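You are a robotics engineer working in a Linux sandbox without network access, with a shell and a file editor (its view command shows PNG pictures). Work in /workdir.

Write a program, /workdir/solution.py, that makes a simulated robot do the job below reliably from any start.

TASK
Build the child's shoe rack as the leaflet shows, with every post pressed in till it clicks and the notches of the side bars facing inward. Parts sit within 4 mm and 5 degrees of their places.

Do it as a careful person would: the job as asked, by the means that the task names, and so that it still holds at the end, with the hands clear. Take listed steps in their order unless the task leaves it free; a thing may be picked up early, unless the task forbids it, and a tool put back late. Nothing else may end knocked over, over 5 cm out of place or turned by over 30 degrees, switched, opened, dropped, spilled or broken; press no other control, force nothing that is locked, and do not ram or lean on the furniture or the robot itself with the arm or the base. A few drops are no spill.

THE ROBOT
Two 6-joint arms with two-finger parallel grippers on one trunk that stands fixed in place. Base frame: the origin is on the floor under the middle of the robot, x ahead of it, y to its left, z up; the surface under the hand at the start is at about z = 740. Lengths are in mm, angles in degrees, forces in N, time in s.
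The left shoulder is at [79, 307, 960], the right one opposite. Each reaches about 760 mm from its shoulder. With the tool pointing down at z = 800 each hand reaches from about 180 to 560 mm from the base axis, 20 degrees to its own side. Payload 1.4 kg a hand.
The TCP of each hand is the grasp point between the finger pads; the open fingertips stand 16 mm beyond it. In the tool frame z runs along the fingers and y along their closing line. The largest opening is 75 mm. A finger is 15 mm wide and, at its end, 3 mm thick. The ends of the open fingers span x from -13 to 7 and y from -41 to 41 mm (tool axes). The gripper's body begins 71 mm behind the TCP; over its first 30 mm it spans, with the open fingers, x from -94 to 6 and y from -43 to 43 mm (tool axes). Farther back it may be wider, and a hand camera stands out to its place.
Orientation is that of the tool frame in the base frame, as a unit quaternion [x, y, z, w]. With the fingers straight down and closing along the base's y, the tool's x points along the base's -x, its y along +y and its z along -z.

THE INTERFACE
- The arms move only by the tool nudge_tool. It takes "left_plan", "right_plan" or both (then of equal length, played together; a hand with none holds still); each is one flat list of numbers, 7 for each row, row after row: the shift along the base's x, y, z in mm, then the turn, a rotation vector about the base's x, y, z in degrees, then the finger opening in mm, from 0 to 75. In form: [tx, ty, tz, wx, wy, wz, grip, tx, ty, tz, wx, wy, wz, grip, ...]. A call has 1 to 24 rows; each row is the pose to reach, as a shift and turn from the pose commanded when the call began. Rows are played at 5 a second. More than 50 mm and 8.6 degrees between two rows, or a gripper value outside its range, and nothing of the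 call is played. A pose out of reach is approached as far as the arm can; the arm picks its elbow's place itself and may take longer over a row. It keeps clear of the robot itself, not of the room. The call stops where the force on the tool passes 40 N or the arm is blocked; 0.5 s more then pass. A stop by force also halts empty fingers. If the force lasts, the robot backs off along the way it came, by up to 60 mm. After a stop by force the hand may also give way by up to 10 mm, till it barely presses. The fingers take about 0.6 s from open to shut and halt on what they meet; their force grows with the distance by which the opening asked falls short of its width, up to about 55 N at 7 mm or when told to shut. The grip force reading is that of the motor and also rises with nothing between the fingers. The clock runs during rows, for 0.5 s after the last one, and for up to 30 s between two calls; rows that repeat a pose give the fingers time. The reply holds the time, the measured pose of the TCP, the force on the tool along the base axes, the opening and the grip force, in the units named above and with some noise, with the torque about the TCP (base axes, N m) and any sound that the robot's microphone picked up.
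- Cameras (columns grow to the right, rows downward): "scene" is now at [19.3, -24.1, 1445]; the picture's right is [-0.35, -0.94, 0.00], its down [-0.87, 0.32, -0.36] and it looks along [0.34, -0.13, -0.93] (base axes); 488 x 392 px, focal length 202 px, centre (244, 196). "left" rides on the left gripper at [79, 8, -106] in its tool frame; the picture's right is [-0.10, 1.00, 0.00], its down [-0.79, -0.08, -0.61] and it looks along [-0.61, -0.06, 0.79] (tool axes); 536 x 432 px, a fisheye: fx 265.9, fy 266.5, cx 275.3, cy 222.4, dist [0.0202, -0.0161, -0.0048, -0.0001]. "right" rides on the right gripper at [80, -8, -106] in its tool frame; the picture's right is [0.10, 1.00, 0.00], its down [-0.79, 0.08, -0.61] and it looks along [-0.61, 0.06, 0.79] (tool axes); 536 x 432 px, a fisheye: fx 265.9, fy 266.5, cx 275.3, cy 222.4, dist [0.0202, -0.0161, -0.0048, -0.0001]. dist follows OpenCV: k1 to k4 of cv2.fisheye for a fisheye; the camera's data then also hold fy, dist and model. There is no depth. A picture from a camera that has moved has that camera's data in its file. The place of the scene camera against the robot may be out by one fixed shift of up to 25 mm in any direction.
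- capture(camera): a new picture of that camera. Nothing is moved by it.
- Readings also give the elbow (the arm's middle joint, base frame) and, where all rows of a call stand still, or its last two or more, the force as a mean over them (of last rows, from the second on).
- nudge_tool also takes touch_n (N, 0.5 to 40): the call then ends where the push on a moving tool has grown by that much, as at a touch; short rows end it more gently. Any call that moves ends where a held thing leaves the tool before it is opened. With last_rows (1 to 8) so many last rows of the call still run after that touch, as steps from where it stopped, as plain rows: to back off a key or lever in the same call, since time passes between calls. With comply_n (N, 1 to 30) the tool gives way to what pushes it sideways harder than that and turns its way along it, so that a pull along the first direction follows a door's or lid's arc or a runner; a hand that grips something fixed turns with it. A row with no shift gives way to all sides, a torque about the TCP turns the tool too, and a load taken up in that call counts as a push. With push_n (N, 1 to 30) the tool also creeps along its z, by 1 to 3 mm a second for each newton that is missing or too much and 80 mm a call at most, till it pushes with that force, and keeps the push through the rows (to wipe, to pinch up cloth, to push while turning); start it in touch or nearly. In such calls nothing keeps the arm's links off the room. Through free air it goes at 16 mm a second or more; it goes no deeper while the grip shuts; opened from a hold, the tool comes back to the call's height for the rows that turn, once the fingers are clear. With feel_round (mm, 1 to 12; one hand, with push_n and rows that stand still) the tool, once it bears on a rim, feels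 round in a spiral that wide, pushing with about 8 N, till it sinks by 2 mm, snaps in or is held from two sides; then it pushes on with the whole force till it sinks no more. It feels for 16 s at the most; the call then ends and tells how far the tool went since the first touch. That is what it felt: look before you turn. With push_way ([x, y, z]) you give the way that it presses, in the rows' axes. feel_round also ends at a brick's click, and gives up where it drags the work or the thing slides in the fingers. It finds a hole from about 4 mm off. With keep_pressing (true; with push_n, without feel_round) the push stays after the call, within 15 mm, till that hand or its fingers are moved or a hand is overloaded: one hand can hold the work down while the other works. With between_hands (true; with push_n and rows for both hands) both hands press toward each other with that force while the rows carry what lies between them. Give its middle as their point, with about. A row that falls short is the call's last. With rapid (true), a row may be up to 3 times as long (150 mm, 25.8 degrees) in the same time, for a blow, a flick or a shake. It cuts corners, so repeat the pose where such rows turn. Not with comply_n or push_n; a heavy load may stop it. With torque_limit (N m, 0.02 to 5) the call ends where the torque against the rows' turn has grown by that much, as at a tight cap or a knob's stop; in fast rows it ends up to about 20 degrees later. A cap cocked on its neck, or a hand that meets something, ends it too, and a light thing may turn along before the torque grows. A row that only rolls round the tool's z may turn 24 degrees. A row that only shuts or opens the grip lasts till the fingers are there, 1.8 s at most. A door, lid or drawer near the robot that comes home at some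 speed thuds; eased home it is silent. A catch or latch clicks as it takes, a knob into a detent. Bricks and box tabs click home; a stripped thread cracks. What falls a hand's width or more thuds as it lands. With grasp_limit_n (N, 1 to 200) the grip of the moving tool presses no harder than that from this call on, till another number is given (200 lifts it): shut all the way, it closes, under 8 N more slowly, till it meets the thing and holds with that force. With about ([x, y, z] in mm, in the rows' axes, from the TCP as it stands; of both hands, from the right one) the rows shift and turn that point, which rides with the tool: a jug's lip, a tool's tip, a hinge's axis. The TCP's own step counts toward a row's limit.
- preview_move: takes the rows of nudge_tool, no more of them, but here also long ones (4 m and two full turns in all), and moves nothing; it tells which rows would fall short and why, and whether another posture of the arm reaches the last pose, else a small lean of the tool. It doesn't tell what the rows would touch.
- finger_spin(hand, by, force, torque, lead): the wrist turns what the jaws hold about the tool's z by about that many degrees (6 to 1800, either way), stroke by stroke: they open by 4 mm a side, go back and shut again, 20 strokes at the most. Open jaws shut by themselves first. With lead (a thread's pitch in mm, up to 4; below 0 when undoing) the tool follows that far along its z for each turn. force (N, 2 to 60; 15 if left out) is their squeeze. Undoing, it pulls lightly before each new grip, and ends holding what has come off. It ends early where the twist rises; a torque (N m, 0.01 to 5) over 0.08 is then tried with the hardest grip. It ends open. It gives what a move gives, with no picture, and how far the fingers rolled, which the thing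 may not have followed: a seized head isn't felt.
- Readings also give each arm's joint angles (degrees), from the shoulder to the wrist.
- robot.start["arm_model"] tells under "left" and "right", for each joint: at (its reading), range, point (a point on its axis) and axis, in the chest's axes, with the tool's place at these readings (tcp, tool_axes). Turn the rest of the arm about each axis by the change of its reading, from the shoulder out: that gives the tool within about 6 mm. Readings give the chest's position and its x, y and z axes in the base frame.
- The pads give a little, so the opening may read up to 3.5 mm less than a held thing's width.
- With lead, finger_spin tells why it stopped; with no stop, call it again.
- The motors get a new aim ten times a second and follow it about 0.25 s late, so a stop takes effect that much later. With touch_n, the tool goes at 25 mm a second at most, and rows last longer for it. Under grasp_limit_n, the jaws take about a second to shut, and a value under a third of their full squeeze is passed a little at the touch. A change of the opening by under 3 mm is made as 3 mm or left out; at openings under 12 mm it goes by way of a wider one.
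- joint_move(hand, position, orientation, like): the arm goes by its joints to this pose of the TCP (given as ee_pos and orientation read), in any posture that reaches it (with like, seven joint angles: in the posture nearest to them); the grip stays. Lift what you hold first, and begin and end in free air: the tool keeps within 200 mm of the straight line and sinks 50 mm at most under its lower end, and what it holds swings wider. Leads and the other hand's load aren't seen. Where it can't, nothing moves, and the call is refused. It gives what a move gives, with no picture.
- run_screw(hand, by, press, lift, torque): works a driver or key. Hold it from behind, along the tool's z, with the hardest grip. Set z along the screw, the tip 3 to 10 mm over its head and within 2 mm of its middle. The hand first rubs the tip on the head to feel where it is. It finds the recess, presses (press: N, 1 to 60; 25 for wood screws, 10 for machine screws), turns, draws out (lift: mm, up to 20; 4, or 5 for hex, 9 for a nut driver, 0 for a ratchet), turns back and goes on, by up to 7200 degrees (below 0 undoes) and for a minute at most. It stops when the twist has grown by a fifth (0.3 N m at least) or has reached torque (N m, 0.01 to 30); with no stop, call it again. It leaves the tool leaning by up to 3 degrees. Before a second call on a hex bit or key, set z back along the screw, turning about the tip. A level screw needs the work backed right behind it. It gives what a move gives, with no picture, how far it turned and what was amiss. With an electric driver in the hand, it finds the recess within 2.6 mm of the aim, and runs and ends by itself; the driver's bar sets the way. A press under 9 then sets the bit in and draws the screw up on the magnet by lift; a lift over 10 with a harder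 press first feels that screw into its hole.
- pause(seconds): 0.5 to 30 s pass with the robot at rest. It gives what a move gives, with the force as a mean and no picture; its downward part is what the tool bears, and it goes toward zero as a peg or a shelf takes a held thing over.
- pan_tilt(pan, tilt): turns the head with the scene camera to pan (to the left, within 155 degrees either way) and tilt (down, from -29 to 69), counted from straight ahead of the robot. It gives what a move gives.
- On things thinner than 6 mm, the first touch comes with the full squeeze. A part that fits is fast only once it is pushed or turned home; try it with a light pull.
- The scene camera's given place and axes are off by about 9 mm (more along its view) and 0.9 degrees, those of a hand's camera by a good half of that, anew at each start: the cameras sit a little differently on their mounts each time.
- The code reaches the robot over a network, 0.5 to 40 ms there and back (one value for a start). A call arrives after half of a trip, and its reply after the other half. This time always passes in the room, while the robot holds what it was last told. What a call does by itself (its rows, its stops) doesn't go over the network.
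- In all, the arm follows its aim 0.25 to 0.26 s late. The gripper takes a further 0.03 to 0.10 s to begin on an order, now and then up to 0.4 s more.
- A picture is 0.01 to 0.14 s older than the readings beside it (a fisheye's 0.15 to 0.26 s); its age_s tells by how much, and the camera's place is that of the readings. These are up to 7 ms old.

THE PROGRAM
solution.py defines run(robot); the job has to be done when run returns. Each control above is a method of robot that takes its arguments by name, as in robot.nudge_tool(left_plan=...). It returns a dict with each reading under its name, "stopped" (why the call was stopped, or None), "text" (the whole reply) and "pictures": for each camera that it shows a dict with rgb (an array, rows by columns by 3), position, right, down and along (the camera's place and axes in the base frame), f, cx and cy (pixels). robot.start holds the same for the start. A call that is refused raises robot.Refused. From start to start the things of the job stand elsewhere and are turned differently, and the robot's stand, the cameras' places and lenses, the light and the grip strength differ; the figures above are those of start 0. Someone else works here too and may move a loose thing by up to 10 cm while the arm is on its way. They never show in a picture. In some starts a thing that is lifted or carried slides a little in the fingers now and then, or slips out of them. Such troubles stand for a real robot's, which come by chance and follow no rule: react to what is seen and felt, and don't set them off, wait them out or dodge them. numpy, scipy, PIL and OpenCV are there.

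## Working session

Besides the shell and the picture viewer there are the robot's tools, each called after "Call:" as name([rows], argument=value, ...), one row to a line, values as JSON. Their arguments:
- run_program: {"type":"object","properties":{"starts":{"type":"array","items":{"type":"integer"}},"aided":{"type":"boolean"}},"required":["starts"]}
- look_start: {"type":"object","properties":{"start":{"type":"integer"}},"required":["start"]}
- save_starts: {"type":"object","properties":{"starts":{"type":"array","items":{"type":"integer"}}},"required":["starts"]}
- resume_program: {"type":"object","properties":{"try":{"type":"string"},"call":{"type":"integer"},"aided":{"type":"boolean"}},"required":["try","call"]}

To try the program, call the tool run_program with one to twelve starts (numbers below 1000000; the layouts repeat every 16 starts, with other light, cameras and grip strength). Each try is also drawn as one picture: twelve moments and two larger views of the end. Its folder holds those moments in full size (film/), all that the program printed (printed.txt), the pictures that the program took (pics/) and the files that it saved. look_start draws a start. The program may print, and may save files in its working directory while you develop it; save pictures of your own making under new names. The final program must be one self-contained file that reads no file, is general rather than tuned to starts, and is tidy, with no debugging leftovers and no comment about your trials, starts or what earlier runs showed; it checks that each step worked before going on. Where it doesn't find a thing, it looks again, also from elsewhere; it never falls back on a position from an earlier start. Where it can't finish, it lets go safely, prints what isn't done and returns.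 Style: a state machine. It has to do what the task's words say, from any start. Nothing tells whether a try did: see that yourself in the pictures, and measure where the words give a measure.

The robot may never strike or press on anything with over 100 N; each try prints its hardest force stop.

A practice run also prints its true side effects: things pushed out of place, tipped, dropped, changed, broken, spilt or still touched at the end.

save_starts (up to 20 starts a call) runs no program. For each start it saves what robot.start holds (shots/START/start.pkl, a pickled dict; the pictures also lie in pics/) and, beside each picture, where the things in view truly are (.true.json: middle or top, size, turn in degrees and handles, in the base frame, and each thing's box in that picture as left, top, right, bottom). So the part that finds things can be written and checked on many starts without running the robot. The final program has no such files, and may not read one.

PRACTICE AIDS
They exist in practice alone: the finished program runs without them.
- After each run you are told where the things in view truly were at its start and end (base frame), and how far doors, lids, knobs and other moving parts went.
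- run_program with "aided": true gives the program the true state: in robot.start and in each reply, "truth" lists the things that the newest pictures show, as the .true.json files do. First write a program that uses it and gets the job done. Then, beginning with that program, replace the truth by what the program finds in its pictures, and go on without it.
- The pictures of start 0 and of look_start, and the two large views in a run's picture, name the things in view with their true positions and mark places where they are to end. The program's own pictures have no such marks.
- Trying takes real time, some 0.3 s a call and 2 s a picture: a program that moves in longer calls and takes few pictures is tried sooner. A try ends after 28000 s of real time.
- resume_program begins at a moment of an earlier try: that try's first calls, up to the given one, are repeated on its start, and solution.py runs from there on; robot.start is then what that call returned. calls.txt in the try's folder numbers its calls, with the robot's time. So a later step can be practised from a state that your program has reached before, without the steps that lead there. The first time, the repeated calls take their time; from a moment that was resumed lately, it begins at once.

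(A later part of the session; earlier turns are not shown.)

```bash
cd /workdir; sed -n 128,152p src/b_shapes.py; cat src/d_sight.py
```

```text
GROOVES = np.arange(-100, 101, 40)
BEVEL = 1.3


class Kind:
    """A kind of thing: its shape and colour, its long axis, and the ways in which it can lie on the table.

    Its footprint is made of rectangles (x, y, half length, half breadth); its solid is a plainer shape to keep clear of.
    """

    def __init__(self, name, shape, colour, axis, rests, width=0.0, weight=0.0, footprint=None, solid=None):
        self.name, self.shape, self.colour, self.rests = name, shape, colour, rests
        self.width, self.weight = width, weight
        self.axis = np.eye(3)["xyz".index(axis)]
        self.round = isinstance(shape, Rod)
        size = shape.high - shape.low
        self.length, self.breadth = size @ self.axis, np.median(size)
        self.ends = shape.ball[:3] + np.outer([-0.5, 0.5], self.axis * (self.length - self.breadth))
        self.balls = np.array([np.r_[p, self.breadth / 2] for p in np.linspace(*self.ends, int(self.length / 16))])
        self.solid = solid or shape
        self.footprint = np.array(footprint or [(0, 0, self.length / 2, self.breadth / 2)])


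def bar_shape(capped):
    """A side bar along y; its notches open upward and toward +x."""
# ---------------------------------------------------------------- pictures

def stand_out(rgb, colour):
    """A number for each pixel that is high on things of the colour and low round them.

    Silver may be lighter or darker than what is behind it, so for it all three channels are kept.
    """
    r, g, b = rgb[..., 0], rgb[..., 1], rgb[..., 2]
    if colour == "teal":
        return 0.9 * np.log(np.maximum(g - r, 0) + 25)
    if colour == "orange":
        return 0.9 * np.log(np.maximum(r - g, 0) + 25)
    if colour == "wood":
        return 0.7 * np.log(np.maximum(r - b, 0) + 30) + 0.3 * np.log(g + 20)
    if colour == "bright":
        return np.log(np.minimum(r, 0.5 * (r + b)) + 20)
    if colour == "silver":
        return 0.6 * np.log(rgb + 20)
    return -1.4 * np.log(np.maximum(np.maximum(r, g), b) + 20)


def sample(image, uv):
    flat = uv.astype(np.float32).reshape(len(uv), -1, 2)
    values = cv2.remap(image, flat[..., 0], flat[..., 1], cv2.INTER_LINEAR, borderMode=cv2.BORDER_REPLICATE)
    return values.reshape(uv.shape[:-1] + image.shape[2:])


class View:
    """One picture with its lens. Points are given in the camera's axes."""

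    def __init__(self, name, picture):
        self.name, self.rgb = name, picture["rgb"].astype(np.float32)
        self.focal = np.array([picture["f"], picture.get("fy", picture["f"])])
        self.centre = np.array([picture["cx"], picture["cy"]]) - 0.5
        self.bend = np.r_[picture["dist"][::-1], 1] if picture.get("model") == "fisheye" else None
        axes = np.array([picture["right"], picture["down"], picture["along"]]).T
        self.given = pose(Rotation.from_matrix(axes).as_matrix(), picture["position"])
        self.open = np.zeros(self.rgb.shape[:2], np.uint8)
        self.open[5:-5, 5:-5] = 1
        self.signals = {}

    def pixels(self, P):
        if self.bend is None:
            return P[..., :2] / np.maximum(P[..., 2:], 1e-3) * self.focal + self.centre
        radius = norm(P[..., :2]) + 1e-9
        angle = np.arctan2(radius, P[..., 2])
        bent = angle * np.polyval(self.bend, np.minimum(angle ** 2, 1.6))
        return P[..., :2] * (bent / radius)[..., None] * self.focal + self.centre

    def cover(self, mask, points, grow):
        """Clears the mask where the hull of the points is seen."""
        hull = cv2.convexHull(np.clip(self.pixels(points), -2000, 2000).astype(np.int32))
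        cv2.fillConvexPoly(mask, hull, 0)
        cv2.polylines(mask, [hull], True, 0, 2 * grow)

    def cover_hand(self, mount, opening):
        """Leaves out the rim of the fisheye and what the camera's own gripper hides."""
        rows, columns = np.indices(self.open.shape)
        self.open[(np.hypot(columns - self.centre[0], rows - self.centre[1]) > 262) | (rows > self.centre[1] + 72)] = 0
        for side, (a, b) in itertools.product((-1, 1), zip(FINGER, FINGER[1:])):
            corners = [(x, side * (opening / 2 + y), z) for z, thickness, _, back in (a, b)
                       for x in (back, FINGER_FRONT) for y in (0, thickness)]
            self.cover(self.open, apply(inv(mount), corners), 5)

    def shows(self, P, mask=None):
        mask = self.open if mask is None else mask
        uv = np.clip(self.pixels(P) + 0.5, 0, np.array(mask.shape[::-1]) - 1).astype(int)
        return mask[uv[..., 1], uv[..., 0]] > 0

    def signal(self, colour):
        if colour not in self.signals:
            self.signals[colour] = cv2.GaussianBlur(stand_out(self.rgb, colour), (0, 0), 1.0)
        return self.signals[colour]

    def contrast(self, uv, normal, colour, depth):
        """How well the picture bears out an outline at these pixels; the thing reaches the given depth inward."""
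        inside, outside = (sample(self.signal(colour), uv + k * normal) for k in (-2.5, 2.5))
        if colour != "silver":
            return np.clip(inside - outside, -0.1, 0.5)
        deep, beyond = (sample(self.signal(colour), uv + k * normal) for k in (-depth, 5.5))
        return sum(k * np.minimum(norm(x - outside), 0.4) for k, x in ((0.6, inside), (0.6, deep), (-0.6, beyond)))

    def linearise(self, X, points, out):
        """For outline points of a thing at X: pixels, outward normals, and how the pixels move with its twist."""
        P, R = apply(X, points), X[:3, :3]
        uv = self.pixels(P)
        shift = np.stack([(self.pixels(P + 0.01 * axis) - uv) / 0.01 for axis in R.T], -1)
        moves = np.concatenate([shift, np.cross(points[:, None], shift)], -1)
        along = (shift @ np.cross(out, points - inv(X)[:3, 3])[..., None])[..., 0]
        normal = unit(along[:, ::-1] * [1, -1])
        normal *= np.sign(np.sum(normal * (shift @ out[..., None])[..., 0], 1))[:, None]
        return uv, normal, moves

    def edges(self, uv, normal, colour, reach):
        """How far out along each normal the colour ends, and whether it does so within reach."""
        def profile(offsets):
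            line = uv[:, None] + offsets[..., None] * normal[:, None]
            return sum(sample(self.rgb, line + k * normal[:, None, ::-1] * [1, -1]) for k in (-1, 0, 1)) / 3
        steps = np.arange(-reach.max() - 3, reach.max() + 6, 0.5)
        fall = -2 * gaussian_filter1d(stand_out(profile(steps[None]), colour), 1.6, axis=1, order=1)
        unrest_beyond = 0
        if colour == "silver":
            fall = 0.5 * np.tanh(4 * norm(fall))
            unrest_beyond = np.minimum(sum(np.roll(fall, -k, 1) for k in range(5, 11)) / 6, 0.25)
        peak = (fall >= maximum_filter(fall, (1, 3))) & (np.abs(steps) <= reach[:, None]) & (fall > 0.08)
        merit = np.minimum(fall, 0.25) * np.exp(-0.5 * (steps / reach[:, None]) ** 2) + 0.2 * fall - 0.8 * unrest_beyond
        best = np.argmax(np.where(peak, merit, -9), 1)
        offset = steps[best]
        near = profile(offset[:, None] + np.arange(-2, 2.1, 0.5))
        step = near[:, :1] - near[:, -1:]
        inside = np.sum((near - near[:, -1:]) * step, 2) / (np.sum(step ** 2, 2) + 1e-3)
        return offset + np.clip(np.clip(inside, -0.2, 1.2).sum(1) / 2 - 2.25, -1, 1), peak.any(1)

    def rail_end(self, X, rim, reach):
        """How far along its z a rail's end is from this rim; NaN if it isn't clear within so many pixels.

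        Whatever the rail mirrors, it looks alike all along; so the first sharp change on the way out is its bevel.
        """
        way = np.sign(rim[0, 2]) * UP
        mm = 1 / norm(np.diff(self.pixels(apply(X, [rim[0], rim[0] + way])), axis=0))[0]
        steps = np.arange(-reach - 10, reach + 3, 0.25)
        lines = apply(X, rim[:, None] + (mm * steps[:, None] - BEVEL) * way)
        change = gaussian_filter1d(stand_out(sample(self.rgb, self.pixels(lines)), "silver"), 3, axis=1, order=1)
        change = np.mean(np.tanh(16 * norm(change)), 0)
        sharp = (change >= maximum_filter(change, 9)) & (change > max(0.2, 0.5 * change.max()))
        first = steps[np.argmax(sharp)]
        clear = sharp.any() and abs(first) <= reach and mm < 2 and self.shows(lines).mean() > 0.9
        return first * mm * way[2] if clear else np.nan


class Fit:
    """A thing's pose in a camera's axes, what the picture tells about it, and the share of its outline that was met."""

    def __init__(self, X, information, slope, share, count):
        self.pose, self.information, self.slope, self.share, self.count = X, information, slope, share, count


class Sight:
    """Lays the outlines of the things over the edges in a picture, and finds things that are not known."""

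    def __init__(self, belief):
        self.belief = belief
        self.random = np.random.default_rng(0)

    def view(self, name, picture):
        view = View(name, picture)
        if name in HANDS:
            view.cover_hand(self.belief.mounts[name], self.belief.opening[name])
        else:
            self.belief.head_at(view.given)
        return view

    def surroundings(self, name, camera=None, thing=None):
        """The arms and the other things that may stand in the way, in the camera's axes."""
        back = inv(self.belief.camera(name) if camera is None else camera)
        gone = self.belief.group(thing) if thing and thing.misses > 1 else [thing]
        things = [(t.kind, back @ self.belief.where(t)) for t in self.belief.known() if t not in gone]
        arms = np.vstack([self.belief.arm(hand) for hand in HANDS if hand != name])
        return things, moved_balls(back, arms) + [0, 0, 0, 3]

    @staticmethod
    def unhidden(points, beside, colour, things, arms):
        """Which points are in plain view, with nothing of like colour behind the points beside them."""
        rays, far = unit(np.vstack([points, beside])), np.tile(norm(points), 2)
        outer = np.arange(len(rays)) >= len(points)
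        depth = cast_balls(arms, np.zeros(3), rays).min(1)
        bad = (depth < far) | (outer & np.isfinite(depth) & (colour == "black"))
        for kind, X in things:
            eye, turned_rays = inv(X)[:3, 3], rays @ X[:3, :3]
            near = np.flatnonzero(np.isfinite(cast_balls(kind.shape.ball[None] + [0, 0, 0, 4], eye, turned_rays)))
            if len(near):
                depth = kind.shape.cast(eye, turned_rays[near])
                alike = np.isfinite(depth) & (kind.colour == colour)
                if colour == "black":
                    alike |= kind.shape.shows_hole(eye, turned_rays[near])
                bad[near] |= (depth < far[near] - 0.5) | (outer[near] & alike)
        return ~bad.reshape(2, -1).any(0)

    def outline(self, view, kind, X, surroundings):
        points, out = kind.shape.outline(inv(X)[:3, 3], view.focal[0])
        P = apply(X, points)
        pixel = out @ X[:3, :3].T * norm(P)[:, None] / view.focal[0]
        keep = np.flatnonzero(view.shows(P))
        keep = keep[self.unhidden((P - pixel)[keep], (P + 3 * pixel)[keep], kind.colour, *surroundings)]
        return points[keep], out[keep]

    def search(self, view, kind, X, doubt, points, out):
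        """Tries poses within the doubt for the best contrast across the outline."""
        every = max(1, len(points) // 100)
        uv, normal, moves = view.linearise(X, points[::every], out[::every])
        root = np.linalg.cholesky(doubt)
        _, sizes, ways = np.linalg.svd((normal[:, None] @ moves)[:, 0] @ root / np.sqrt(len(uv)), full_matrices=False)
        if sizes[0] < 1.2:
            return X
        depth, best = kind.breadth / 2 * view.focal[0] / norm(apply(X, points[::every]))[:, None], np.zeros(6)
        for width in (2.8 * (sizes > 0.8), np.minimum(1, 2.5 / sizes) * (sizes > 0.8)):
            count = int(np.clip(np.prod(np.maximum(1, width * sizes)), 40, 12000))
            tries = best + width * np.vstack([np.zeros(6), self.random.uniform(-1, 1, (count, 6))])
            there = uv + (tries @ ways @ root.T @ moves.reshape(-1, 6).T).reshape(len(tries), -1, 2)
            contrast = view.contrast(there, normal, kind.colour, depth)
            best = tries[np.argmax(contrast.mean(1) - 0.002 * np.sum(tries ** 2, 1))]
        return X @ twist(root @ ways.T @ best)

    def fit(self, view, kind, start, doubt, surroundings):
        """The pose near start at which the outline meets the picture's edges; None if too little of it is in view.

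        A seventh unknown is how much wider the thing looks than it is. The glint along the top of a rail is passed over.
        """
        doubt = doubt + spread(0.05, 0.02)
        points, out = self.outline(view, kind, start, surroundings)
        if len(points) < 12:
            return None
        X = self.search(view, kind, start, doubt, points, out)
        soft = kind is RAIL
        prior = np.zeros((7, 7))
        prior[:6, :6], prior[6, 6] = np.linalg.inv(doubt), 3
        H = None
        for _ in range(3):
            points, out = self.outline(view, kind, X, surroundings)
            if len(points) < 12:
                return None
            uv, normal, moves = view.linearise(X, points, out)
            rim = soft & (np.abs(points[:, 2]) >= RAIL.length / 2)
            trust = 4 * min(1, 80 / len(uv)) * ~(soft & ~rim & (out @ (view.given @ X)[2, :3] > 0.6))
            if soft:
                moves = view.linearise(X, points * UP, out)[2]
            J = np.c_[(normal[:, None] @ moves)[:, 0], ~rim]
            unsure = np.linalg.inv(prior + (J.T @ J / len(J) if H is None else H / 20))
            reach = np.clip(1.5 + soft + 1.5 * np.sqrt(np.sum(J @ unsure * J, 1)), 2, 18)
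            offset, found = view.edges(uv, normal, kind.colour, reach)
            for end in (rim & (points[:, 2] < 0), rim & (points[:, 2] > 0)):
                if end.any():
                    leeway = 2 + 3 * np.sqrt(np.mean(np.sum(J[end, :6] @ doubt * J[end, :6], 1)))
                    shift = view.rail_end(X, points[end], min(leeway, 25)) if end.sum() > 2 else np.nan
                    offset[end], found[end], reach[end] = np.nan_to_num(shift) * J[end, 2], np.isfinite(shift), 3 * leeway
            x, away = np.zeros(7), np.r_[local(start, X), 0]
            for scale in (2, 1, 0.5, 0, 0):
                residual = offset - J @ x
                weight = found * trust / (1 + (residual / (0.7 + soft + scale * reach / 3)) ** 2) ** 2
                H = J.T @ (weight[:, None] * J)
                x = np.linalg.solve(H + prior, J.T @ (weight * offset) - prior @ away)
            X = X @ twist(x[:6])
        residual = offset - J @ x
        information = H[:6, :6] - np.outer(H[6, :6], H[6, :6]) / (H[6, 6] + prior[6, 6])
        floor = spread([0.8, 0.8, 0.5], 1 / (np.ptp(points[:, 2]) + 1) / DEG) if soft else spread(0.15, 0.3 / kind.length / DEG)
        floor *= max(1, norm(apply(X, points).mean(0)) / view.focal[0]) ** 2
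        blunt = np.linalg.inv(np.eye(6) + information @ floor)
        share = np.mean(found & (np.abs(residual) < 1.2 + soft))
        return Fit(X, blunt @ information, -blunt @ J[:, :6].T @ (weight * residual), share, len(J))

    def follow(self, view, thing):
        """Refines a known thing's pose, and counts whether it was seen or missed."""
        belief = self.belief
        X = inv(belief.camera(view.name)) @ belief.where(thing)
        doubt = belief.doubt(thing, belief.camera_moves(view.name))
        fit = self.fit(view, thing.kind, X, doubt, self.surroundings(view.name, thing=thing))
        if fit and fit.share > 0.5:
            belief.observe_thing(view.name, thing, fit)
            thing.seen, thing.misses = thing.seen + 1, 0
            if thing.kind in BARS and not thing.built and abs(thing.side) < 2:
                self.tell_side(view, thing, fit.pose)
        elif fit and fit.count > (90 if thing.kind is SHELF else 25) and fit.share < 0.35:
            thing.misses += 1
        return fit

    def follow_all(self, view, things):
        """Follows the things, the largest in the picture first, since they steady the camera's pose for the rest."""
        back = inv(self.belief.camera(view.name))

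        def prominence(thing):
            balls = moved_balls(back @ self.belief.where(thing), thing.kind.balls)
            return np.sum(view.shows(balls[:, :3]) * np.sqrt(balls[:, 3]) / norm(balls[:, :3])) * (1 - 0.7 * thing.kind.round)
        return {thing: self.follow(view, thing) for thing in sorted(things, key=prominence, reverse=True)}

    def tell_side(self, view, bar, X):
        """Weighs on which side a bar's notches are, by which way round its faces explain the shading better."""
        grid = np.stack(np.meshgrid(np.arange(-8, 8.1, 1), np.arange(-52, 52.1, 1.3), [32.5]), -1).reshape(-1, 3)
        P = apply(X, grid)
        P = P[view.shows(P)]
        P = P[self.unhidden(P, P, None, *self.surroundings(view.name, thing=bar))]
        if len(P) < 500:
            return
        shade, left_over = np.log(sample(view.rgb, view.pixels(P)[None])[0].max(1) + 20), []
        for T in (X, X @ turn("z", 180)):
            eye, rays = inv(T)[:3, 3], unit(P) @ T[:3, :3]
            hit = eye + rays * np.minimum(bar.kind.shape.cast(eye, rays), 1e4)[:, None]
            face = np.select([norm(hit) > 200, hit[:, 2] > 33.6, np.abs(hit[:, 0]) > 9.1, np.abs(hit[:, 2] - 19) < 0.1,
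                              np.abs(hit[:, 0] + 6) < 0.1], range(5), 5)
            means = np.bincount(face, shade) / np.maximum(np.bincount(face), 1)
            left_over.append(np.mean((shade - means[face]) ** 2))
        bar.side += np.log(left_over[1] / left_over[0]) * len(P) / len(grid)
        if bar.side < 0:
            bar.side = -bar.side
            self.belief.turn_round(bar)

    def from_above(self, view, height, xs, ys):
        """Pixels of a level grid over the table, and its points in the camera's axes."""
        grid = np.stack(np.meshgrid(xs, ys, [TABLE + height], indexing="ij"), -1)[:, :, 0]
        P = apply(inv(self.belief.camera(view.name)), grid)
        return view.pixels(P), P

    def bare(self, view, thing=None):
        """Mask of the pixels that no known thing and no arm accounts for."""
        mask, (things, arms) = view.open.copy(), self.surroundings(view.name, thing=thing)
        for kind, X in things:
            points = apply(X, kind.shape.points)
            if view.shows(points).any():
                view.cover(mask, points, 2)
        for x, y, z, r in arms[arms[:, 2] > arms[:, 3]]:
            view.cover(mask, apply(aligned(UP, unit([x, y, z])), RING * r) + [x, y, z], 1)
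        return mask

    def candidates(self, view, kind, depths, thing=None):
        """Places and headings on the table at which a blob of the kind's colour and size lies, the clearest first."""
        cell = 2.5 if kind.round else 4.0
        xs, ys = np.arange(*depths, cell), np.arange(-700, 700, cell)
        uv, P = self.from_above(view, 12 if kind.round else 24, xs, ys)
        usable = view.shows(P, self.bare(view, thing)) & (norm(P) < (1100 if view.name == "scene" else 520))
        if usable.sum() < 500:
            return []
        values = sample(view.signal("bright" if kind is RAIL else kind.colour), uv)
        values = np.clip(values - np.median(values[usable]), -0.2, 0.8) * usable.astype(np.float32)
        offsets = np.arange(-int(kind.shape.ball[3] / cell) - 6, 1) * cell
        offsets = np.stack(np.meshgrid(*[np.r_[offsets, -offsets[-2::-1]]] * 2, indexing="ij"), -1)
        headings, responses = np.arange(0, 180, 2 if kind is RAIL else 5), []
        for angle in headings:
            plan = offsets @ turn("z", angle)[:2, :2]
            beyond = np.min([(np.abs(plan - box[:2]) - box[2:]).max(2) for box in kind.footprint], 0)
            inner, ring = (beyond < 0) * 1.0, (np.abs(beyond - 9) < 5) * 1.0
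            responses.append(cv2.filter2D(values, -1, inner / inner.sum() - ring / ring.sum(), borderType=cv2.BORDER_CONSTANT))
        best, which = np.max(responses, 0), np.argmax(responses, 0)
        peaks = np.argwhere((best == maximum_filter(best, int(44 / cell))) & (best > 0.17))
        return [(xs[i], ys[j], headings[which[i, j]]) for i, j in sorted(peaks, key=lambda p: -best[tuple(p)])[:8]]

    def locate(self, view, thing, x, y, angle):
        """The best fit of the thing, lying in any of its ways, near a place on the table: score, fit and resting pose."""
        belief, kind, fits = self.belief, thing.kind, []
        back, surroundings = inv(belief.camera(view.name)), self.surroundings(view.name, thing=thing)
        frame = at(x, y, TABLE) @ turn("z", angle)
        for rest in kind.rests:
            A = adjoint(inv(frame @ rest)) @ belief.camera_moves(view.name)
            doubt = np.linalg.inv(np.linalg.inv(A @ belief.P @ A.T) + np.linalg.inv(spread(4, 1)))
            doubt += carried(self.lying_doubt(kind, 10), frame, frame @ rest)
            fit = self.fit(view, kind, back @ frame @ rest, doubt, surroundings)
            if fit and kind is RAIL:
                X = self.slide(view, fit.pose)
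                fit = None if X is None else self.fit(view, kind, X, spread(1.5, 0.3), surroundings)
            if fit and fit.count > 30 and view.shows(apply(fit.pose, kind.ends)).all():
                fits.append((fit.share - 0.08 * (rest is not kind.rests[0]), fit, frame, rest))
            if fits and fits[0][0] > 0.85:
                break
        return max(fits, key=lambda f: f[0], default=(0,))

    @staticmethod
    def slide(view, X):
        """Moves a rail along itself to where the bright line in the picture ends; None if that has no clear end."""
        z, length = np.arange(-300, 301), int(RAIL.length)
        lines = apply(X, z[:, None, None] * UP + np.outer([0, -10, 10], unit(np.cross(UP, inv(X)[:3, 3]))))
        values, shown = sample(view.signal("bright"), view.pixels(lines)), view.shows(lines[:, 0])
        ridge = (np.clip(values[:, 0] - values[:, 1:].mean(1), 0, 0.4) - 0.15) * shown
        rise = 8 * gaussian_filter1d(values[:, 0], 2.5, order=1) * shown
        ends = np.clip([rise[:-length], -rise[length:]], 0, 0.6)
        best = np.argmax(np.convolve(ridge, np.ones(length + 1), "valid") / 20 + ends.sum(0))
        return X @ at(0, 0, z[best] + length / 2) if ends[:, best].max() > 0.3 else None

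    @staticmethod
    def lying_doubt(kind, mm):
        height = 2 if kind.round else 0.2
        return spread([mm, mm, height], [0.1, 0.08 * height + 0.1, min(8, 0.8 * mm / kind.length / DEG)])

    def discover(self, view, depths):
        """Looks, between two values of x, for the things that have no pose or have twice not been found at it."""
        belief = self.belief
        for kind in [SHELF] if view.name == "scene" else [SHELF, *BARS, BLOCK, HOLDER, POST, RAIL]:
            store = next((t for t in belief.of(*STORES) if STORES[t.kind][0] is kind), None)
            if store and store.pose is None:
                continue
            if store:
                self.restock(view, store)
            missing = [t for t in belief.of(kind) if t.pose is None
                       or (t.misses > 1 and not (t.base or t.hand or kind in STORES))]
            places = self.candidates(view, kind, depths, missing[0]) if missing else []
            finds = [self.locate(view, missing[0], *place) for place in places]
            least = 0.65 if kind.width else 0.5
            for _, fit, frame, rest in sorted((f for f in finds if f[0] > least), key=lambda f: -f[0]):
                if not missing or self.taken(missing[0], belief.camera(view.name) @ fit.pose):
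                    continue
                thing = missing[0]
                belief.put(thing, frame @ rest, carried(self.lying_doubt(kind, 40), frame, frame @ rest))
                belief.observe_thing(view.name, thing, fit)
                thing.side = 0.0
                if kind not in STORES or self.stock(view, thing):
                    self.follow_all(view, belief.group(missing.pop(0)))

    def shows_in(self, view, part, T):
        """The share of a part's outline that the picture shows at T; None if too little would be in view."""
        X = inv(self.belief.camera(view.name)) @ T
        fit = self.fit(view, part.kind, X, spread(1, 0.3), self.surroundings(view.name, thing=part))
        return fit.share if fit and fit.count > 20 else None

    def stock(self, view, store):
        """Fills the post block or the rail holder; where the picture doesn't show the parts, it was something else."""
        belief, (kind, slots, doubt) = self.belief, STORES[store.kind]
        for part, slot in zip(belief.of(kind), slots):
            belief.put(part, store.pose @ slot, doubt, store)
        shares = [share for part in belief.of(kind) if (share := self.shows_in(view, part, part.pose)) is not None]
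        if len(shares) < 4 or np.median(shares) < 0.6:
            for thing in belief.group(store):
                belief.lose(thing)
        return store.pose is not None

    def restock(self, view, store):
        """Looks for missing posts or rails in the free places of their store."""
        kind, slots, doubt = STORES[store.kind]
        for T in store.pose @ np.array(slots):
            part = next((t for t in self.belief.of(kind) if t.pose is None), None)
            if part and not self.taken(part, T, store) and (self.shows_in(view, part, T) or 0) > 0.8:
                self.belief.put(part, T, doubt, store)

    def taken(self, thing, T, but=None):
        """Whether another thing already fills the place."""
        points = apply(T, thing.kind.balls[:, :3])
        return any(np.mean(t.kind.solid.distance(apply(inv(self.belief.where(t)), points)) < 4) > 0.15
                   for t in self.belief.known() if t is not but and t not in self.belief.group(thing))

    def back_of_table(self, view):
        """Where the window begins, where the leaflet stands before it, and how far to the left the leaflet goes."""
        def step(profile, places):
            rise = gaussian_filter1d(profile, 2.0, order=1)
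            return places[np.argmax(rise >= 0.6 * rise.max()) + 2]
        x, y = self.belief.shelf.pose[:2, 3]
        xs, ys = np.arange(x + 90, x + 340, 2.5), np.arange(y - 330, y + 600, 2.5)
        light = sample(view.signal("bright"), self.from_above(view, 0, xs, ys)[0])
        window = step(np.quantile(light[:, ys > y + 150], 0.4, axis=1), xs)
        leaflet = step(np.quantile(light[:, ys < y - 100], 0.3, axis=1), xs)
        strip = light[(xs > leaflet + 5) & (xs < leaflet + 35)][:, ys < y + 100]
        return np.array([window, leaflet, step(np.median(strip, 0)[::-1], ys[ys < y + 100][::-1])])

    def find_fingers(self, hand, views):
        """Measures how the camera sits on its hand from the open fingers, which stay put in all its pictures."""
        view, edges = views[0], finger_edges()
        images = [cv2.GaussianBlur(np.sqrt(v.rgb + 10), (0, 0), 0.8) for v in views]
        slopes = [(cv2.Sobel(image, -1, 1, 0) / 8, cv2.Sobel(image, -1, 0, 1) / 8) for image in images]

        def strength(uv, normal, used):
            return np.mean([np.minimum(norm(sample(dx, uv) * normal[..., :1] + sample(dy, uv) * normal[..., 1:]), 0.8)
                            for dx, dy in used], 0)
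        points, tangents = edges.reshape(-1, 3), np.gradient(edges, axis=1).reshape(-1, 3)
        start = inv(MOUNTS[hand])
        out = unit(np.cross(tangents, points - MOUNTS[hand][:3, 3]))
        normal = view.linearise(start, points, out)[1]
        shifts = np.array(list(itertools.product(np.arange(-9, 9.1, 0.9), np.arange(-9, 9.1, 0.9), range(-20, 21, 2))))
        uv = view.pixels(apply(start, points[::3]) + shifts[:, None])
        X = shifted(start, shifts[np.minimum(strength(uv, normal[::3], slopes[:3]), 0.45).mean(1).argmax()])
        for reach in (3, 2.5, 2, 1.5, 1.5):
            uv, normal, moves = view.linearise(X, points, out)
            steps = np.arange(-reach, reach + 0.01, 0.125)
            profile = strength(uv[:, None] + steps[:, None] * normal[:, None], normal[:, None], slopes)
            offset = steps[profile.argmax(1)]
            weight = (np.abs(offset) < reach) * (profile.max(1) > 0.2) / (1 + (3 * offset / reach) ** 2)
            J = (normal[:, None] @ moves)[:, 0] @ adjoint(inv(X))
            H, prior = J.T @ (weight[:, None] * J), np.linalg.inv(spread(10, 0.35))
            x = np.linalg.solve(H + prior, J.T @ (weight * offset) + prior @ local(inv(start), inv(X)))
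            X = twist(x) @ X
        if weight.mean() > 0.3:
            blunt = np.linalg.inv(np.eye(6) + H @ spread([0.2, 0.2, 0.5], 0.1))
            self.belief.observe_mount(hand, inv(X), blunt @ H, blunt @ J.T @ (weight * (offset - J @ x)))
        return weight.mean() > 0.3
```

```bash
cd /workdir; cat src/e_room.py src/f_arm.py
```

```text
# ---------------------------------------------------------------- keeping clear

class Room:
    """What the arms must keep clear of, and ways round it."""

    FAR, ENOUGH = 45.0, 18.0

    def __init__(self, belief):
        self.belief = belief
        self.window, self.leaflet, self.leaflet_end = 560.0, 500.0, 0.0
        self.low = self.high = None
        self.filled, self.gone = (), ()
        self.random = np.random.default_rng(1)

    @contextlib.contextmanager
    def foreseen(self, filled, gone):
        """For a while, some seats count as filled and the loose things of some kinds as gone."""
        self.filled, self.gone = filled, gone
        try:
            yield
        finally:
            self.filled, self.gone = (), ()

    def obstacles(self, ignore):
        things = [t for t in self.belief.known() if not (t in ignore or t.hand or t.kind in self.gone and not t.built)]
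        return [(t.kind, t.pose) for t in things] + [(s.kind, self.belief.shelf.pose @ s.pose) for s in self.filled]

    def take_stock(self):
        """Only the part of the table on which the kit lies is taken to be free of other things."""
        points = np.vstack([apply(t.pose, t.kind.shape.points)[:, :2] for t in self.belief.known() if not t.hand]
                           + ([] if self.low is None else [[self.low, self.high]]))
        self.low, self.high = points.min(0), points.max(0)

    @staticmethod
    def trunk(P):
        """Distance from the robot's mast and from the plate that bears its arms."""
        beyond = np.stack([P[..., 0] - 160, P[..., 2] - 860], -1)
        return np.minimum(norm(np.maximum(beyond, 0)) + np.minimum(beyond.max(-1), 0), norm(P[..., :2]) - 70)

    def walls(self, P):
        """Distance from the table, the window, the leaflet and the robot's trunk."""
        x, y, height = P[..., 0], P[..., 1], P[..., 2] - TABLE
        leaflet = np.maximum(self.leaflet + height * (self.window - self.leaflet) / 260 - x, y - self.leaflet_end)
        return np.min([height, self.window - x, leaflet, self.trunk(P)], 0)

    def unknown(self, P):
        """Distance from where other things may stand about."""
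        y, height = P[..., 1], P[..., 2] - TABLE
        if self.low is None:
            return height - 135
        beyond = np.maximum(y - self.high[1], self.low[1] - y)
        return np.minimum(np.maximum(28 - beyond, height - 70), np.maximum(150 - beyond, height - 215))

    def distance(self, balls, ignore=()):
        """Distance of each ball from the room and from the things that no hand holds, up to FAR."""
        flat = balls.reshape(-1, 4)
        centres, radii = flat[:, :3], flat[:, 3]
        unknown = self.unknown(centres) - radii
        gaps = np.minimum(self.walls(centres), np.maximum(unknown, 3 + 0.06 * unknown) + radii)
        low = np.flatnonzero(centres[:, 2] - radii < TABLE + 270 + self.FAR)
        lows, highs = (centres[low] + k * (radii[low, None] + self.FAR) for k in (-1, 1))
        for kind, T in self.obstacles(ignore):
            corners = apply(T, kind.shape.corners)
            near = low[np.all((highs > corners.min(0)) & (lows < corners.max(0)), 1)]
            if len(near):
                gaps[near] = np.minimum(gaps[near], kind.solid.distance(apply(inv(T), centres[near])))
        return np.minimum(gaps - radii, self.FAR).reshape(balls.shape[:-1])

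    def body(self, hand, q, opening, load=None):
        """The balls of an arm and of its load, each grown by the room that it is to be given."""
        kin = self.belief.kin[hand]
        balls, room = arm_balls(kin, q, opening)
        balls[..., 3] += room
        if load:
            balls = np.concatenate([moved_balls(kin.forward(q) @ load.pose, load.kind.balls), balls], -2)
        return balls

    def own_gap(self, balls):
        """How far the hand of an arm's body is from the trunk and from that arm's shoulder."""
        hand = balls[..., :-LINK_BALLS, :]
        return np.minimum(ball_gaps(hand, balls[..., -3:, :]) + 20, np.min(self.trunk(hand[..., :3]) - hand[..., 3], -1))

    def clearance(self, hand, q, opening, load=None, ignore=(), alone=False):
        """The least distance of the arm from anything, for an array of postures."""
        balls = self.body(hand, q, opening, load)
        gaps = self.distance(balls[..., :-UPPER_ARM, :], ignore).min(-1)
        gaps = np.minimum(gaps, self.own_gap(balls))
        if not alone:
            belief, other = self.belief, OTHER[hand]
            load = belief.held(other)
            others = self.body(other, belief.angles(other), belief.opening[other], None if load in ignore else load)
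            gaps = np.minimum(gaps, ball_gaps(balls, others))
        return gaps

    def stops(self, kin, ends, count):
        """Postures that a way between two ends may pass: above and about the ends, and high up between them."""
        random, T = self.random, kin.forward(ends)
        back = unit((kin.points[0] - T[:, :3, 3]) * [1, 1, 0])
        rise, pull = random.uniform([10, -0.2], [240, 0.7], (count, 2, 2)).T
        raised = kin.inverse(shifted(np.array([T] * count), rise.T[..., None] * (UP + pull.T[..., None] * back)))
        turned_about = raised + random.normal(0, 1, raised.shape) * random.uniform(0, 25 * DEG, (count, 2, 1))
        hubs = ends[0] + random.uniform(-0.2, 1.2, (2 * count, 6)) * (ends[1] - ends[0]) + random.normal(0, 12 * DEG, (2 * count, 6))
        hubs[:count, 1:3] = random.uniform([-15, 55], [30, 110], (count, 2)) * DEG
        stops = np.vstack([raised.reshape(-1, 6), turned_about.reshape(-1, 6), hubs])
        stops = stops[kin.margin(stops) > 4]
        _, y, z = kin.forward(stops)[:, :3, 3].T
        return stops[(np.abs(y) < 560) & (z < 1330)]

    def route(self, hand, goal, opening):
        """Postures that lead from where the arm is to the goal, clear of everything; None if there are none.

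        The shortest way over a net of stops is tested leg by leg, and each leg that is not free is struck out.
        """
        kin, load = self.belief.kin[hand], self.belief.held(hand)
        ends = np.array([self.belief.angles(hand), goal])
        tight = self.clearance(hand, ends, opening, load)

        def apart(a, b):
            return norm((a[:, None] - b) * [1.5, 1.5, 1, 0.7, 0.7, 0.6]) / DEG + 1e-3

        def free(q, allowance):
            needed = np.minimum((tight + 0.7 * apart(q, ends)).min(1) - 3, self.ENOUGH - allowance)
            return self.clearance(hand, q, opening, load) > needed

        for count, longest, allowance in ((12, 500, 0), (50, 110, 0), (150, 80, self.ENOUGH / 2)):
            stops = self.stops(kin, ends, count)
            stops = np.vstack([ends, stops[free(stops, allowance)]])
            lengths = apart(stops, stops)
            costs, tested = np.where(lengths < longest, lengths + 15, 0), set()
            while len(tested) < 100 + 6 * count:
                before, way = dijkstra(costs, indices=1, return_predecessors=True)[1], [0]
                while way[-1] > 1 or len(way) == 1:
                    way.append(before[way[-1]])
                if way[-1] != 1:
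                    break
                for i, j in set(zip(way, way[1:])) - tested:
                    tested |= {(i, j), (j, i)}
                    if not free(np.linspace(stops[i], stops[j], int(lengths[i, j] / 1.8) + 2), allowance).all():
                        costs[i, j] = costs[j, i] = 0
                        break
                else:
                    return list(stops[way[1:-1]])
        return None
# ---------------------------------------------------------------- driving an arm

class Arm:
    """One soft arm. Each joint stops short of its aim by a band of friction, and each call blurs the aim a little.

    A small Kalman filter keeps track of the aim's error (a twist), the bands' widths and their middles.
    """

    STIFFNESS = np.array([80, 80, 80, 10, 10, 10]) * 1000.0
    FRICTION = np.array([0.3, 0.45, 1.05, 1.3, 1.0, 0.75]) * DEG
    PLAY_TAKEN = np.array([0.15, 0.6, 0.5, 0.6, 0.5, 0.4]) * DEG
    LEAST_RUN = np.array([0.4, 0.8, 0.8, 1, 1, 1]) * DEG
    RUN_UP = 18.0

    def __init__(self, robot, hand, belief, arms):
        self.robot, self.hand, self.belief, self.arms = robot, hand, belief, arms
        self.kin = belief.kin[hand]
        self.friction, self.middle = self.FRICTION.copy(), np.zeros(6)
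        self.P = np.diag(np.r_[np.zeros(6), 0.25 * self.FRICTION, 0.12 * self.FRICTION] ** 2)
        self.sides, self.opening, self.clicks = np.ones(6), WIDE, 0
        self.read(robot.start)
        self.restart()
        belief.moved(hand, self.q, np.zeros(6), self.width)

    def read(self, reply):
        """Takes the joint angles, sharpened by the finer reading of the tool's pose."""
        q = np.array(reply[self.hand + "_joint angles"])[JOINTS] * DEG
        T = pose(Rotation.from_quat(reply[self.hand + "_orientation"]).as_matrix(), reply[self.hand + "_ee_pos"])
        weights = np.array([10, 10, 10, 1000, 1000, 1000.0])
        A = self.kin.jacobian(q, T[:3, 3]) * weights[:, None]
        miss = weights * between(self.kin.forward(q), T)
        self.q = q + np.linalg.solve(A.T @ A + np.eye(6) / (0.03 * DEG) ** 2, A.T @ miss)
        self.width = reply[self.hand + "_grip_width"]

    def take_clicks(self):
        clicks, self.clicks = self.clicks, 0
        return clicks

    def restart(self):
        """After a stop, and at the start, the arm aims at about where it is."""
        self.aim = self.q.copy()
        self.P[:6, :6] += spread(6, 1.5)

    # From the wanted readings to the aims.

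    def band(self, q):
        return self.friction + np.eye(6)[1] * 0.085 * DEG * abs(self.kin.weight_torque(q)[1])

    def bend(self, q, point, force):
        """How far the joints give when the tool exerts a force at a point."""
        return force @ self.kin.jacobian(q, point)[:3] / self.STIFFNESS

    def rest(self, q):
        """The aim that keeps the joints at q in the middle of their bands."""
        load = self.belief.held(self.hand)
        if not load:
            return q + self.middle
        return q + self.middle + self.bend(q, (self.kin.forward(q) @ load.pose)[:3, 3], load.kind.weight * UP)

    def aim_for(self, q, sides):
        return self.rest(q) + sides * self.band(q)

    def reading_for(self, q, sides):
        """The readings at which the joints truly stand at q."""
        if not np.isfinite(q).all():
            raise Trouble("a pose is out of reach")
        return q - self.belief.joint_error(self.hand, q, sides)

    def direction(self, start, end):
        """The side toward which each joint goes; one that hardly moves keeps its side."""
        return np.where(np.abs(end - start) > 0.12 * DEG, np.sign(end - start), self.sides)

    # Playing them.

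    def play(self, aims, blur=None):
        """Moves through the aims. With blur, how exactly a joint ends at its band's edge, the filter learns from it."""
        began, aims = self.q, np.clip(aims, *(self.kin.limits + [0.5 * DEG, -0.5 * DEG]).T)
        rows = [row for start, end in zip([self.aim, *aims], aims) for row in self.steps(start, end)]
        for i in range(0, len(rows), 24):
            self.send(rows[i:i + 24])
        if blur:
            self.learn(began, rows, blur)
        self.belief.moved(self.hand, self.q, self.lean(), self.width)

    def steps(self, start, end):
        """The fewest even steps from one aim to another that a row may take."""
        for count in itertools.count(int(np.abs(end - start).max() / DEG / 7) + 1):
            rows = np.linspace(start, end, count + 1)
            T = self.kin.forward(rows)
            turns = norm(logm(T[1:, :3, :3] @ np.swapaxes(T[:-1, :3, :3], 1, 2)))
            if norm(np.diff(T[:, :3, 3], axis=0)).max() < 40 and turns.max() < 7.5 * DEG:
                return rows[1:]

    def lean(self):
        return np.clip((self.aim - self.rest(self.q)) / self.PLAY_TAKEN, -1, 1)

    def send(self, rows):
        here = self.kin.forward(self.aim)
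        plan = [np.r_[between(here, T) / [1, 1, 1, DEG, DEG, DEG], self.opening] for T in self.kin.forward(np.array(rows))]
        plan = {self.hand + "_plan": np.ravel(plan).tolist()}
        try:
            preview = self.robot.preview_move(**plan)["text"]
            if "short" in preview:
                raise Trouble(preview)
            reply = self.robot.nudge_tool(**plan)
        except self.robot.Refused as refusal:
            raise Trouble(f"a move was refused: {refusal}") from refusal
        self.aim = rows[-1]
        self.P[:6, :6] += spread(0.35, 0.08)
        self.clicks += sum(len(re.findall("snap|click", line)) for line in reply["text"].splitlines() if "heard" in line)
        for arm in self.arms.values():
            arm.read(reply)
            if reply["stopped"] and arm is not self:
                arm.restart()
            self.belief.moved(arm.hand, arm.q, self.belief.lean[arm.hand], arm.width)
        if reply["stopped"] or "out of reach" in reply["text"]:
            self.restart()
            raise Trouble(reply["stopped"] or "a move fell short")

    def learn(self, q, rows, blur):
        """Compares how far the joints lag behind their aim with what was expected."""
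        band, offset, run = self.band(self.q), self.rest(self.q) - self.q, np.zeros(6)
        for aim in rows:
            step = np.clip(q, aim - offset - band, aim - offset + band) - q
            q, run = q + step, np.where(step * run < 0, 0, run) + step
        lag = self.aim - offset - self.q
        driven = (np.abs(run) > 0.25 * DEG) & ((self.aim - offset - q) * np.sign(run) > 0.9 * band)
        sides = np.where(driven, np.sign(run), np.sign(lag) * (np.abs(lag) > band))
        surprise = np.where(sides != 0, lag - sides * band, 0)
        T = self.kin.forward(self.q)
        J = self.kin.jacobian(self.q, T[:3, 3])
        J = np.linalg.inv(np.vstack([J[:3], T[:3, :3].T @ J[3:]]))
        if np.abs(surprise).max() > 1.5 * DEG:
            self.P[:6, :6] += spread(15, 4)
        H = np.hstack([-J, np.diag(sides), np.eye(6)])
        noise = J @ spread(0.45, 0.05) @ J.T + np.diag(np.where(sides != 0, blur * self.FRICTION, 10 * DEG) ** 2)
        gain = self.P @ H.T @ np.linalg.inv(H @ self.P @ H.T + noise)
        step = gain @ surprise
        self.P -= gain @ H @ self.P
        self.P[6:, 6:] += np.diag(np.tile(0.015 * self.FRICTION, 2) ** 2)
        self.aim = self.aim + J @ step[:6]
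        self.friction, self.middle = self.friction + step[6:12], self.middle + step[12:]

    # Kinds of move.

    def leg(self, start, goal):
        """Aims for a quick move from one true posture to another."""
        self.sides = self.direction(start, goal)
        first, last = (self.aim_for(self.reading_for(q, self.sides), self.sides) for q in (start, goal))
        return [first + 0.1 * (last - first), last, last]

    def legs(self, postures):
        postures = [self.belief.angles(self.hand), *postures]
        return [aim for start, goal in zip(postures, postures[1:]) for aim in self.leg(start, goal)]

    def travel(self, postures):
        aims = self.legs(postures)
        self.play(aims + aims[-1:], 0.3)

    def settle(self, T, way, vias=()):
        """Comes to rest exactly at T: each joint makes its last run from a known side, as for going on along the way."""
        goal, before = self.kin.inverse(np.array([T, shifted(T, -self.RUN_UP * way)]))
        sides = self.direction(before, goal)
        lead = sides * np.maximum(np.abs(np.nan_to_num(goal - before)), self.LEAST_RUN)
        end = self.reading_for(goal, sides)
        aims = self.legs([*vias, goal - lead])[:-2]
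        aims += [self.aim_for(end - lead, self.sides)] * 2
        self.sides = sides
        self.play(aims + [self.aim_for(end - k * lead, sides) for k in (2 / 3, 1 / 3, 0, 0, 0)], 0.08)

    def glide(self, T, way, length, step=8.0, blur=None):
        """Goes in a straight line along the way, for the given length, to T."""
        left = np.linspace(length, 0, int(length / step) + 2)
        postures = self.kin.inverse(np.array([shifted(T, -d * way) for d in left]))
        sides = self.sides = self.direction(postures[0], postures[-1])
        aims = []
        for q in postures[1:]:
            q = self.reading_for(q, sides)
            aims.append(np.where((q - self.q) * sides > 0.03 * DEG, self.aim_for(q, sides), self.aim_for(self.q, 0.6 * sides)))
        self.play(aims + aims[-1:], blur)

    def withdraw(self, way, length):
        """Backs off in a straight line, as far as the arm reaches."""
        here = self.belief.tool(self.hand)
        while length > 10 and self.kin.margin(self.kin.inverse(shifted(here, length * way))) < 1:
            length -= 10
        self.glide(shifted(here, length * way), way, length, 12, 0.3)

    def press(self, q, point, force):
        """Pushes straight down at a point, from the readings q at which the push is nil."""
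        bend, band = self.bend(q, point, -force * UP), self.band(q)
        aim = q + self.middle + bend + np.clip(2 * bend / band, -1, 1) * band
        self.play([self.aim + k * (aim - self.aim) for k in (0.25, 0.5, 0.75, 1, 1, 1)])

    def relax(self, q):
        aim = q + self.middle
        self.play([self.aim + k * (aim - self.aim) for k in (1 / 3, 2 / 3, 1, 1)])

    def grip(self, opening):
        self.opening = opening
        self.play([self.aim] * 2)
```

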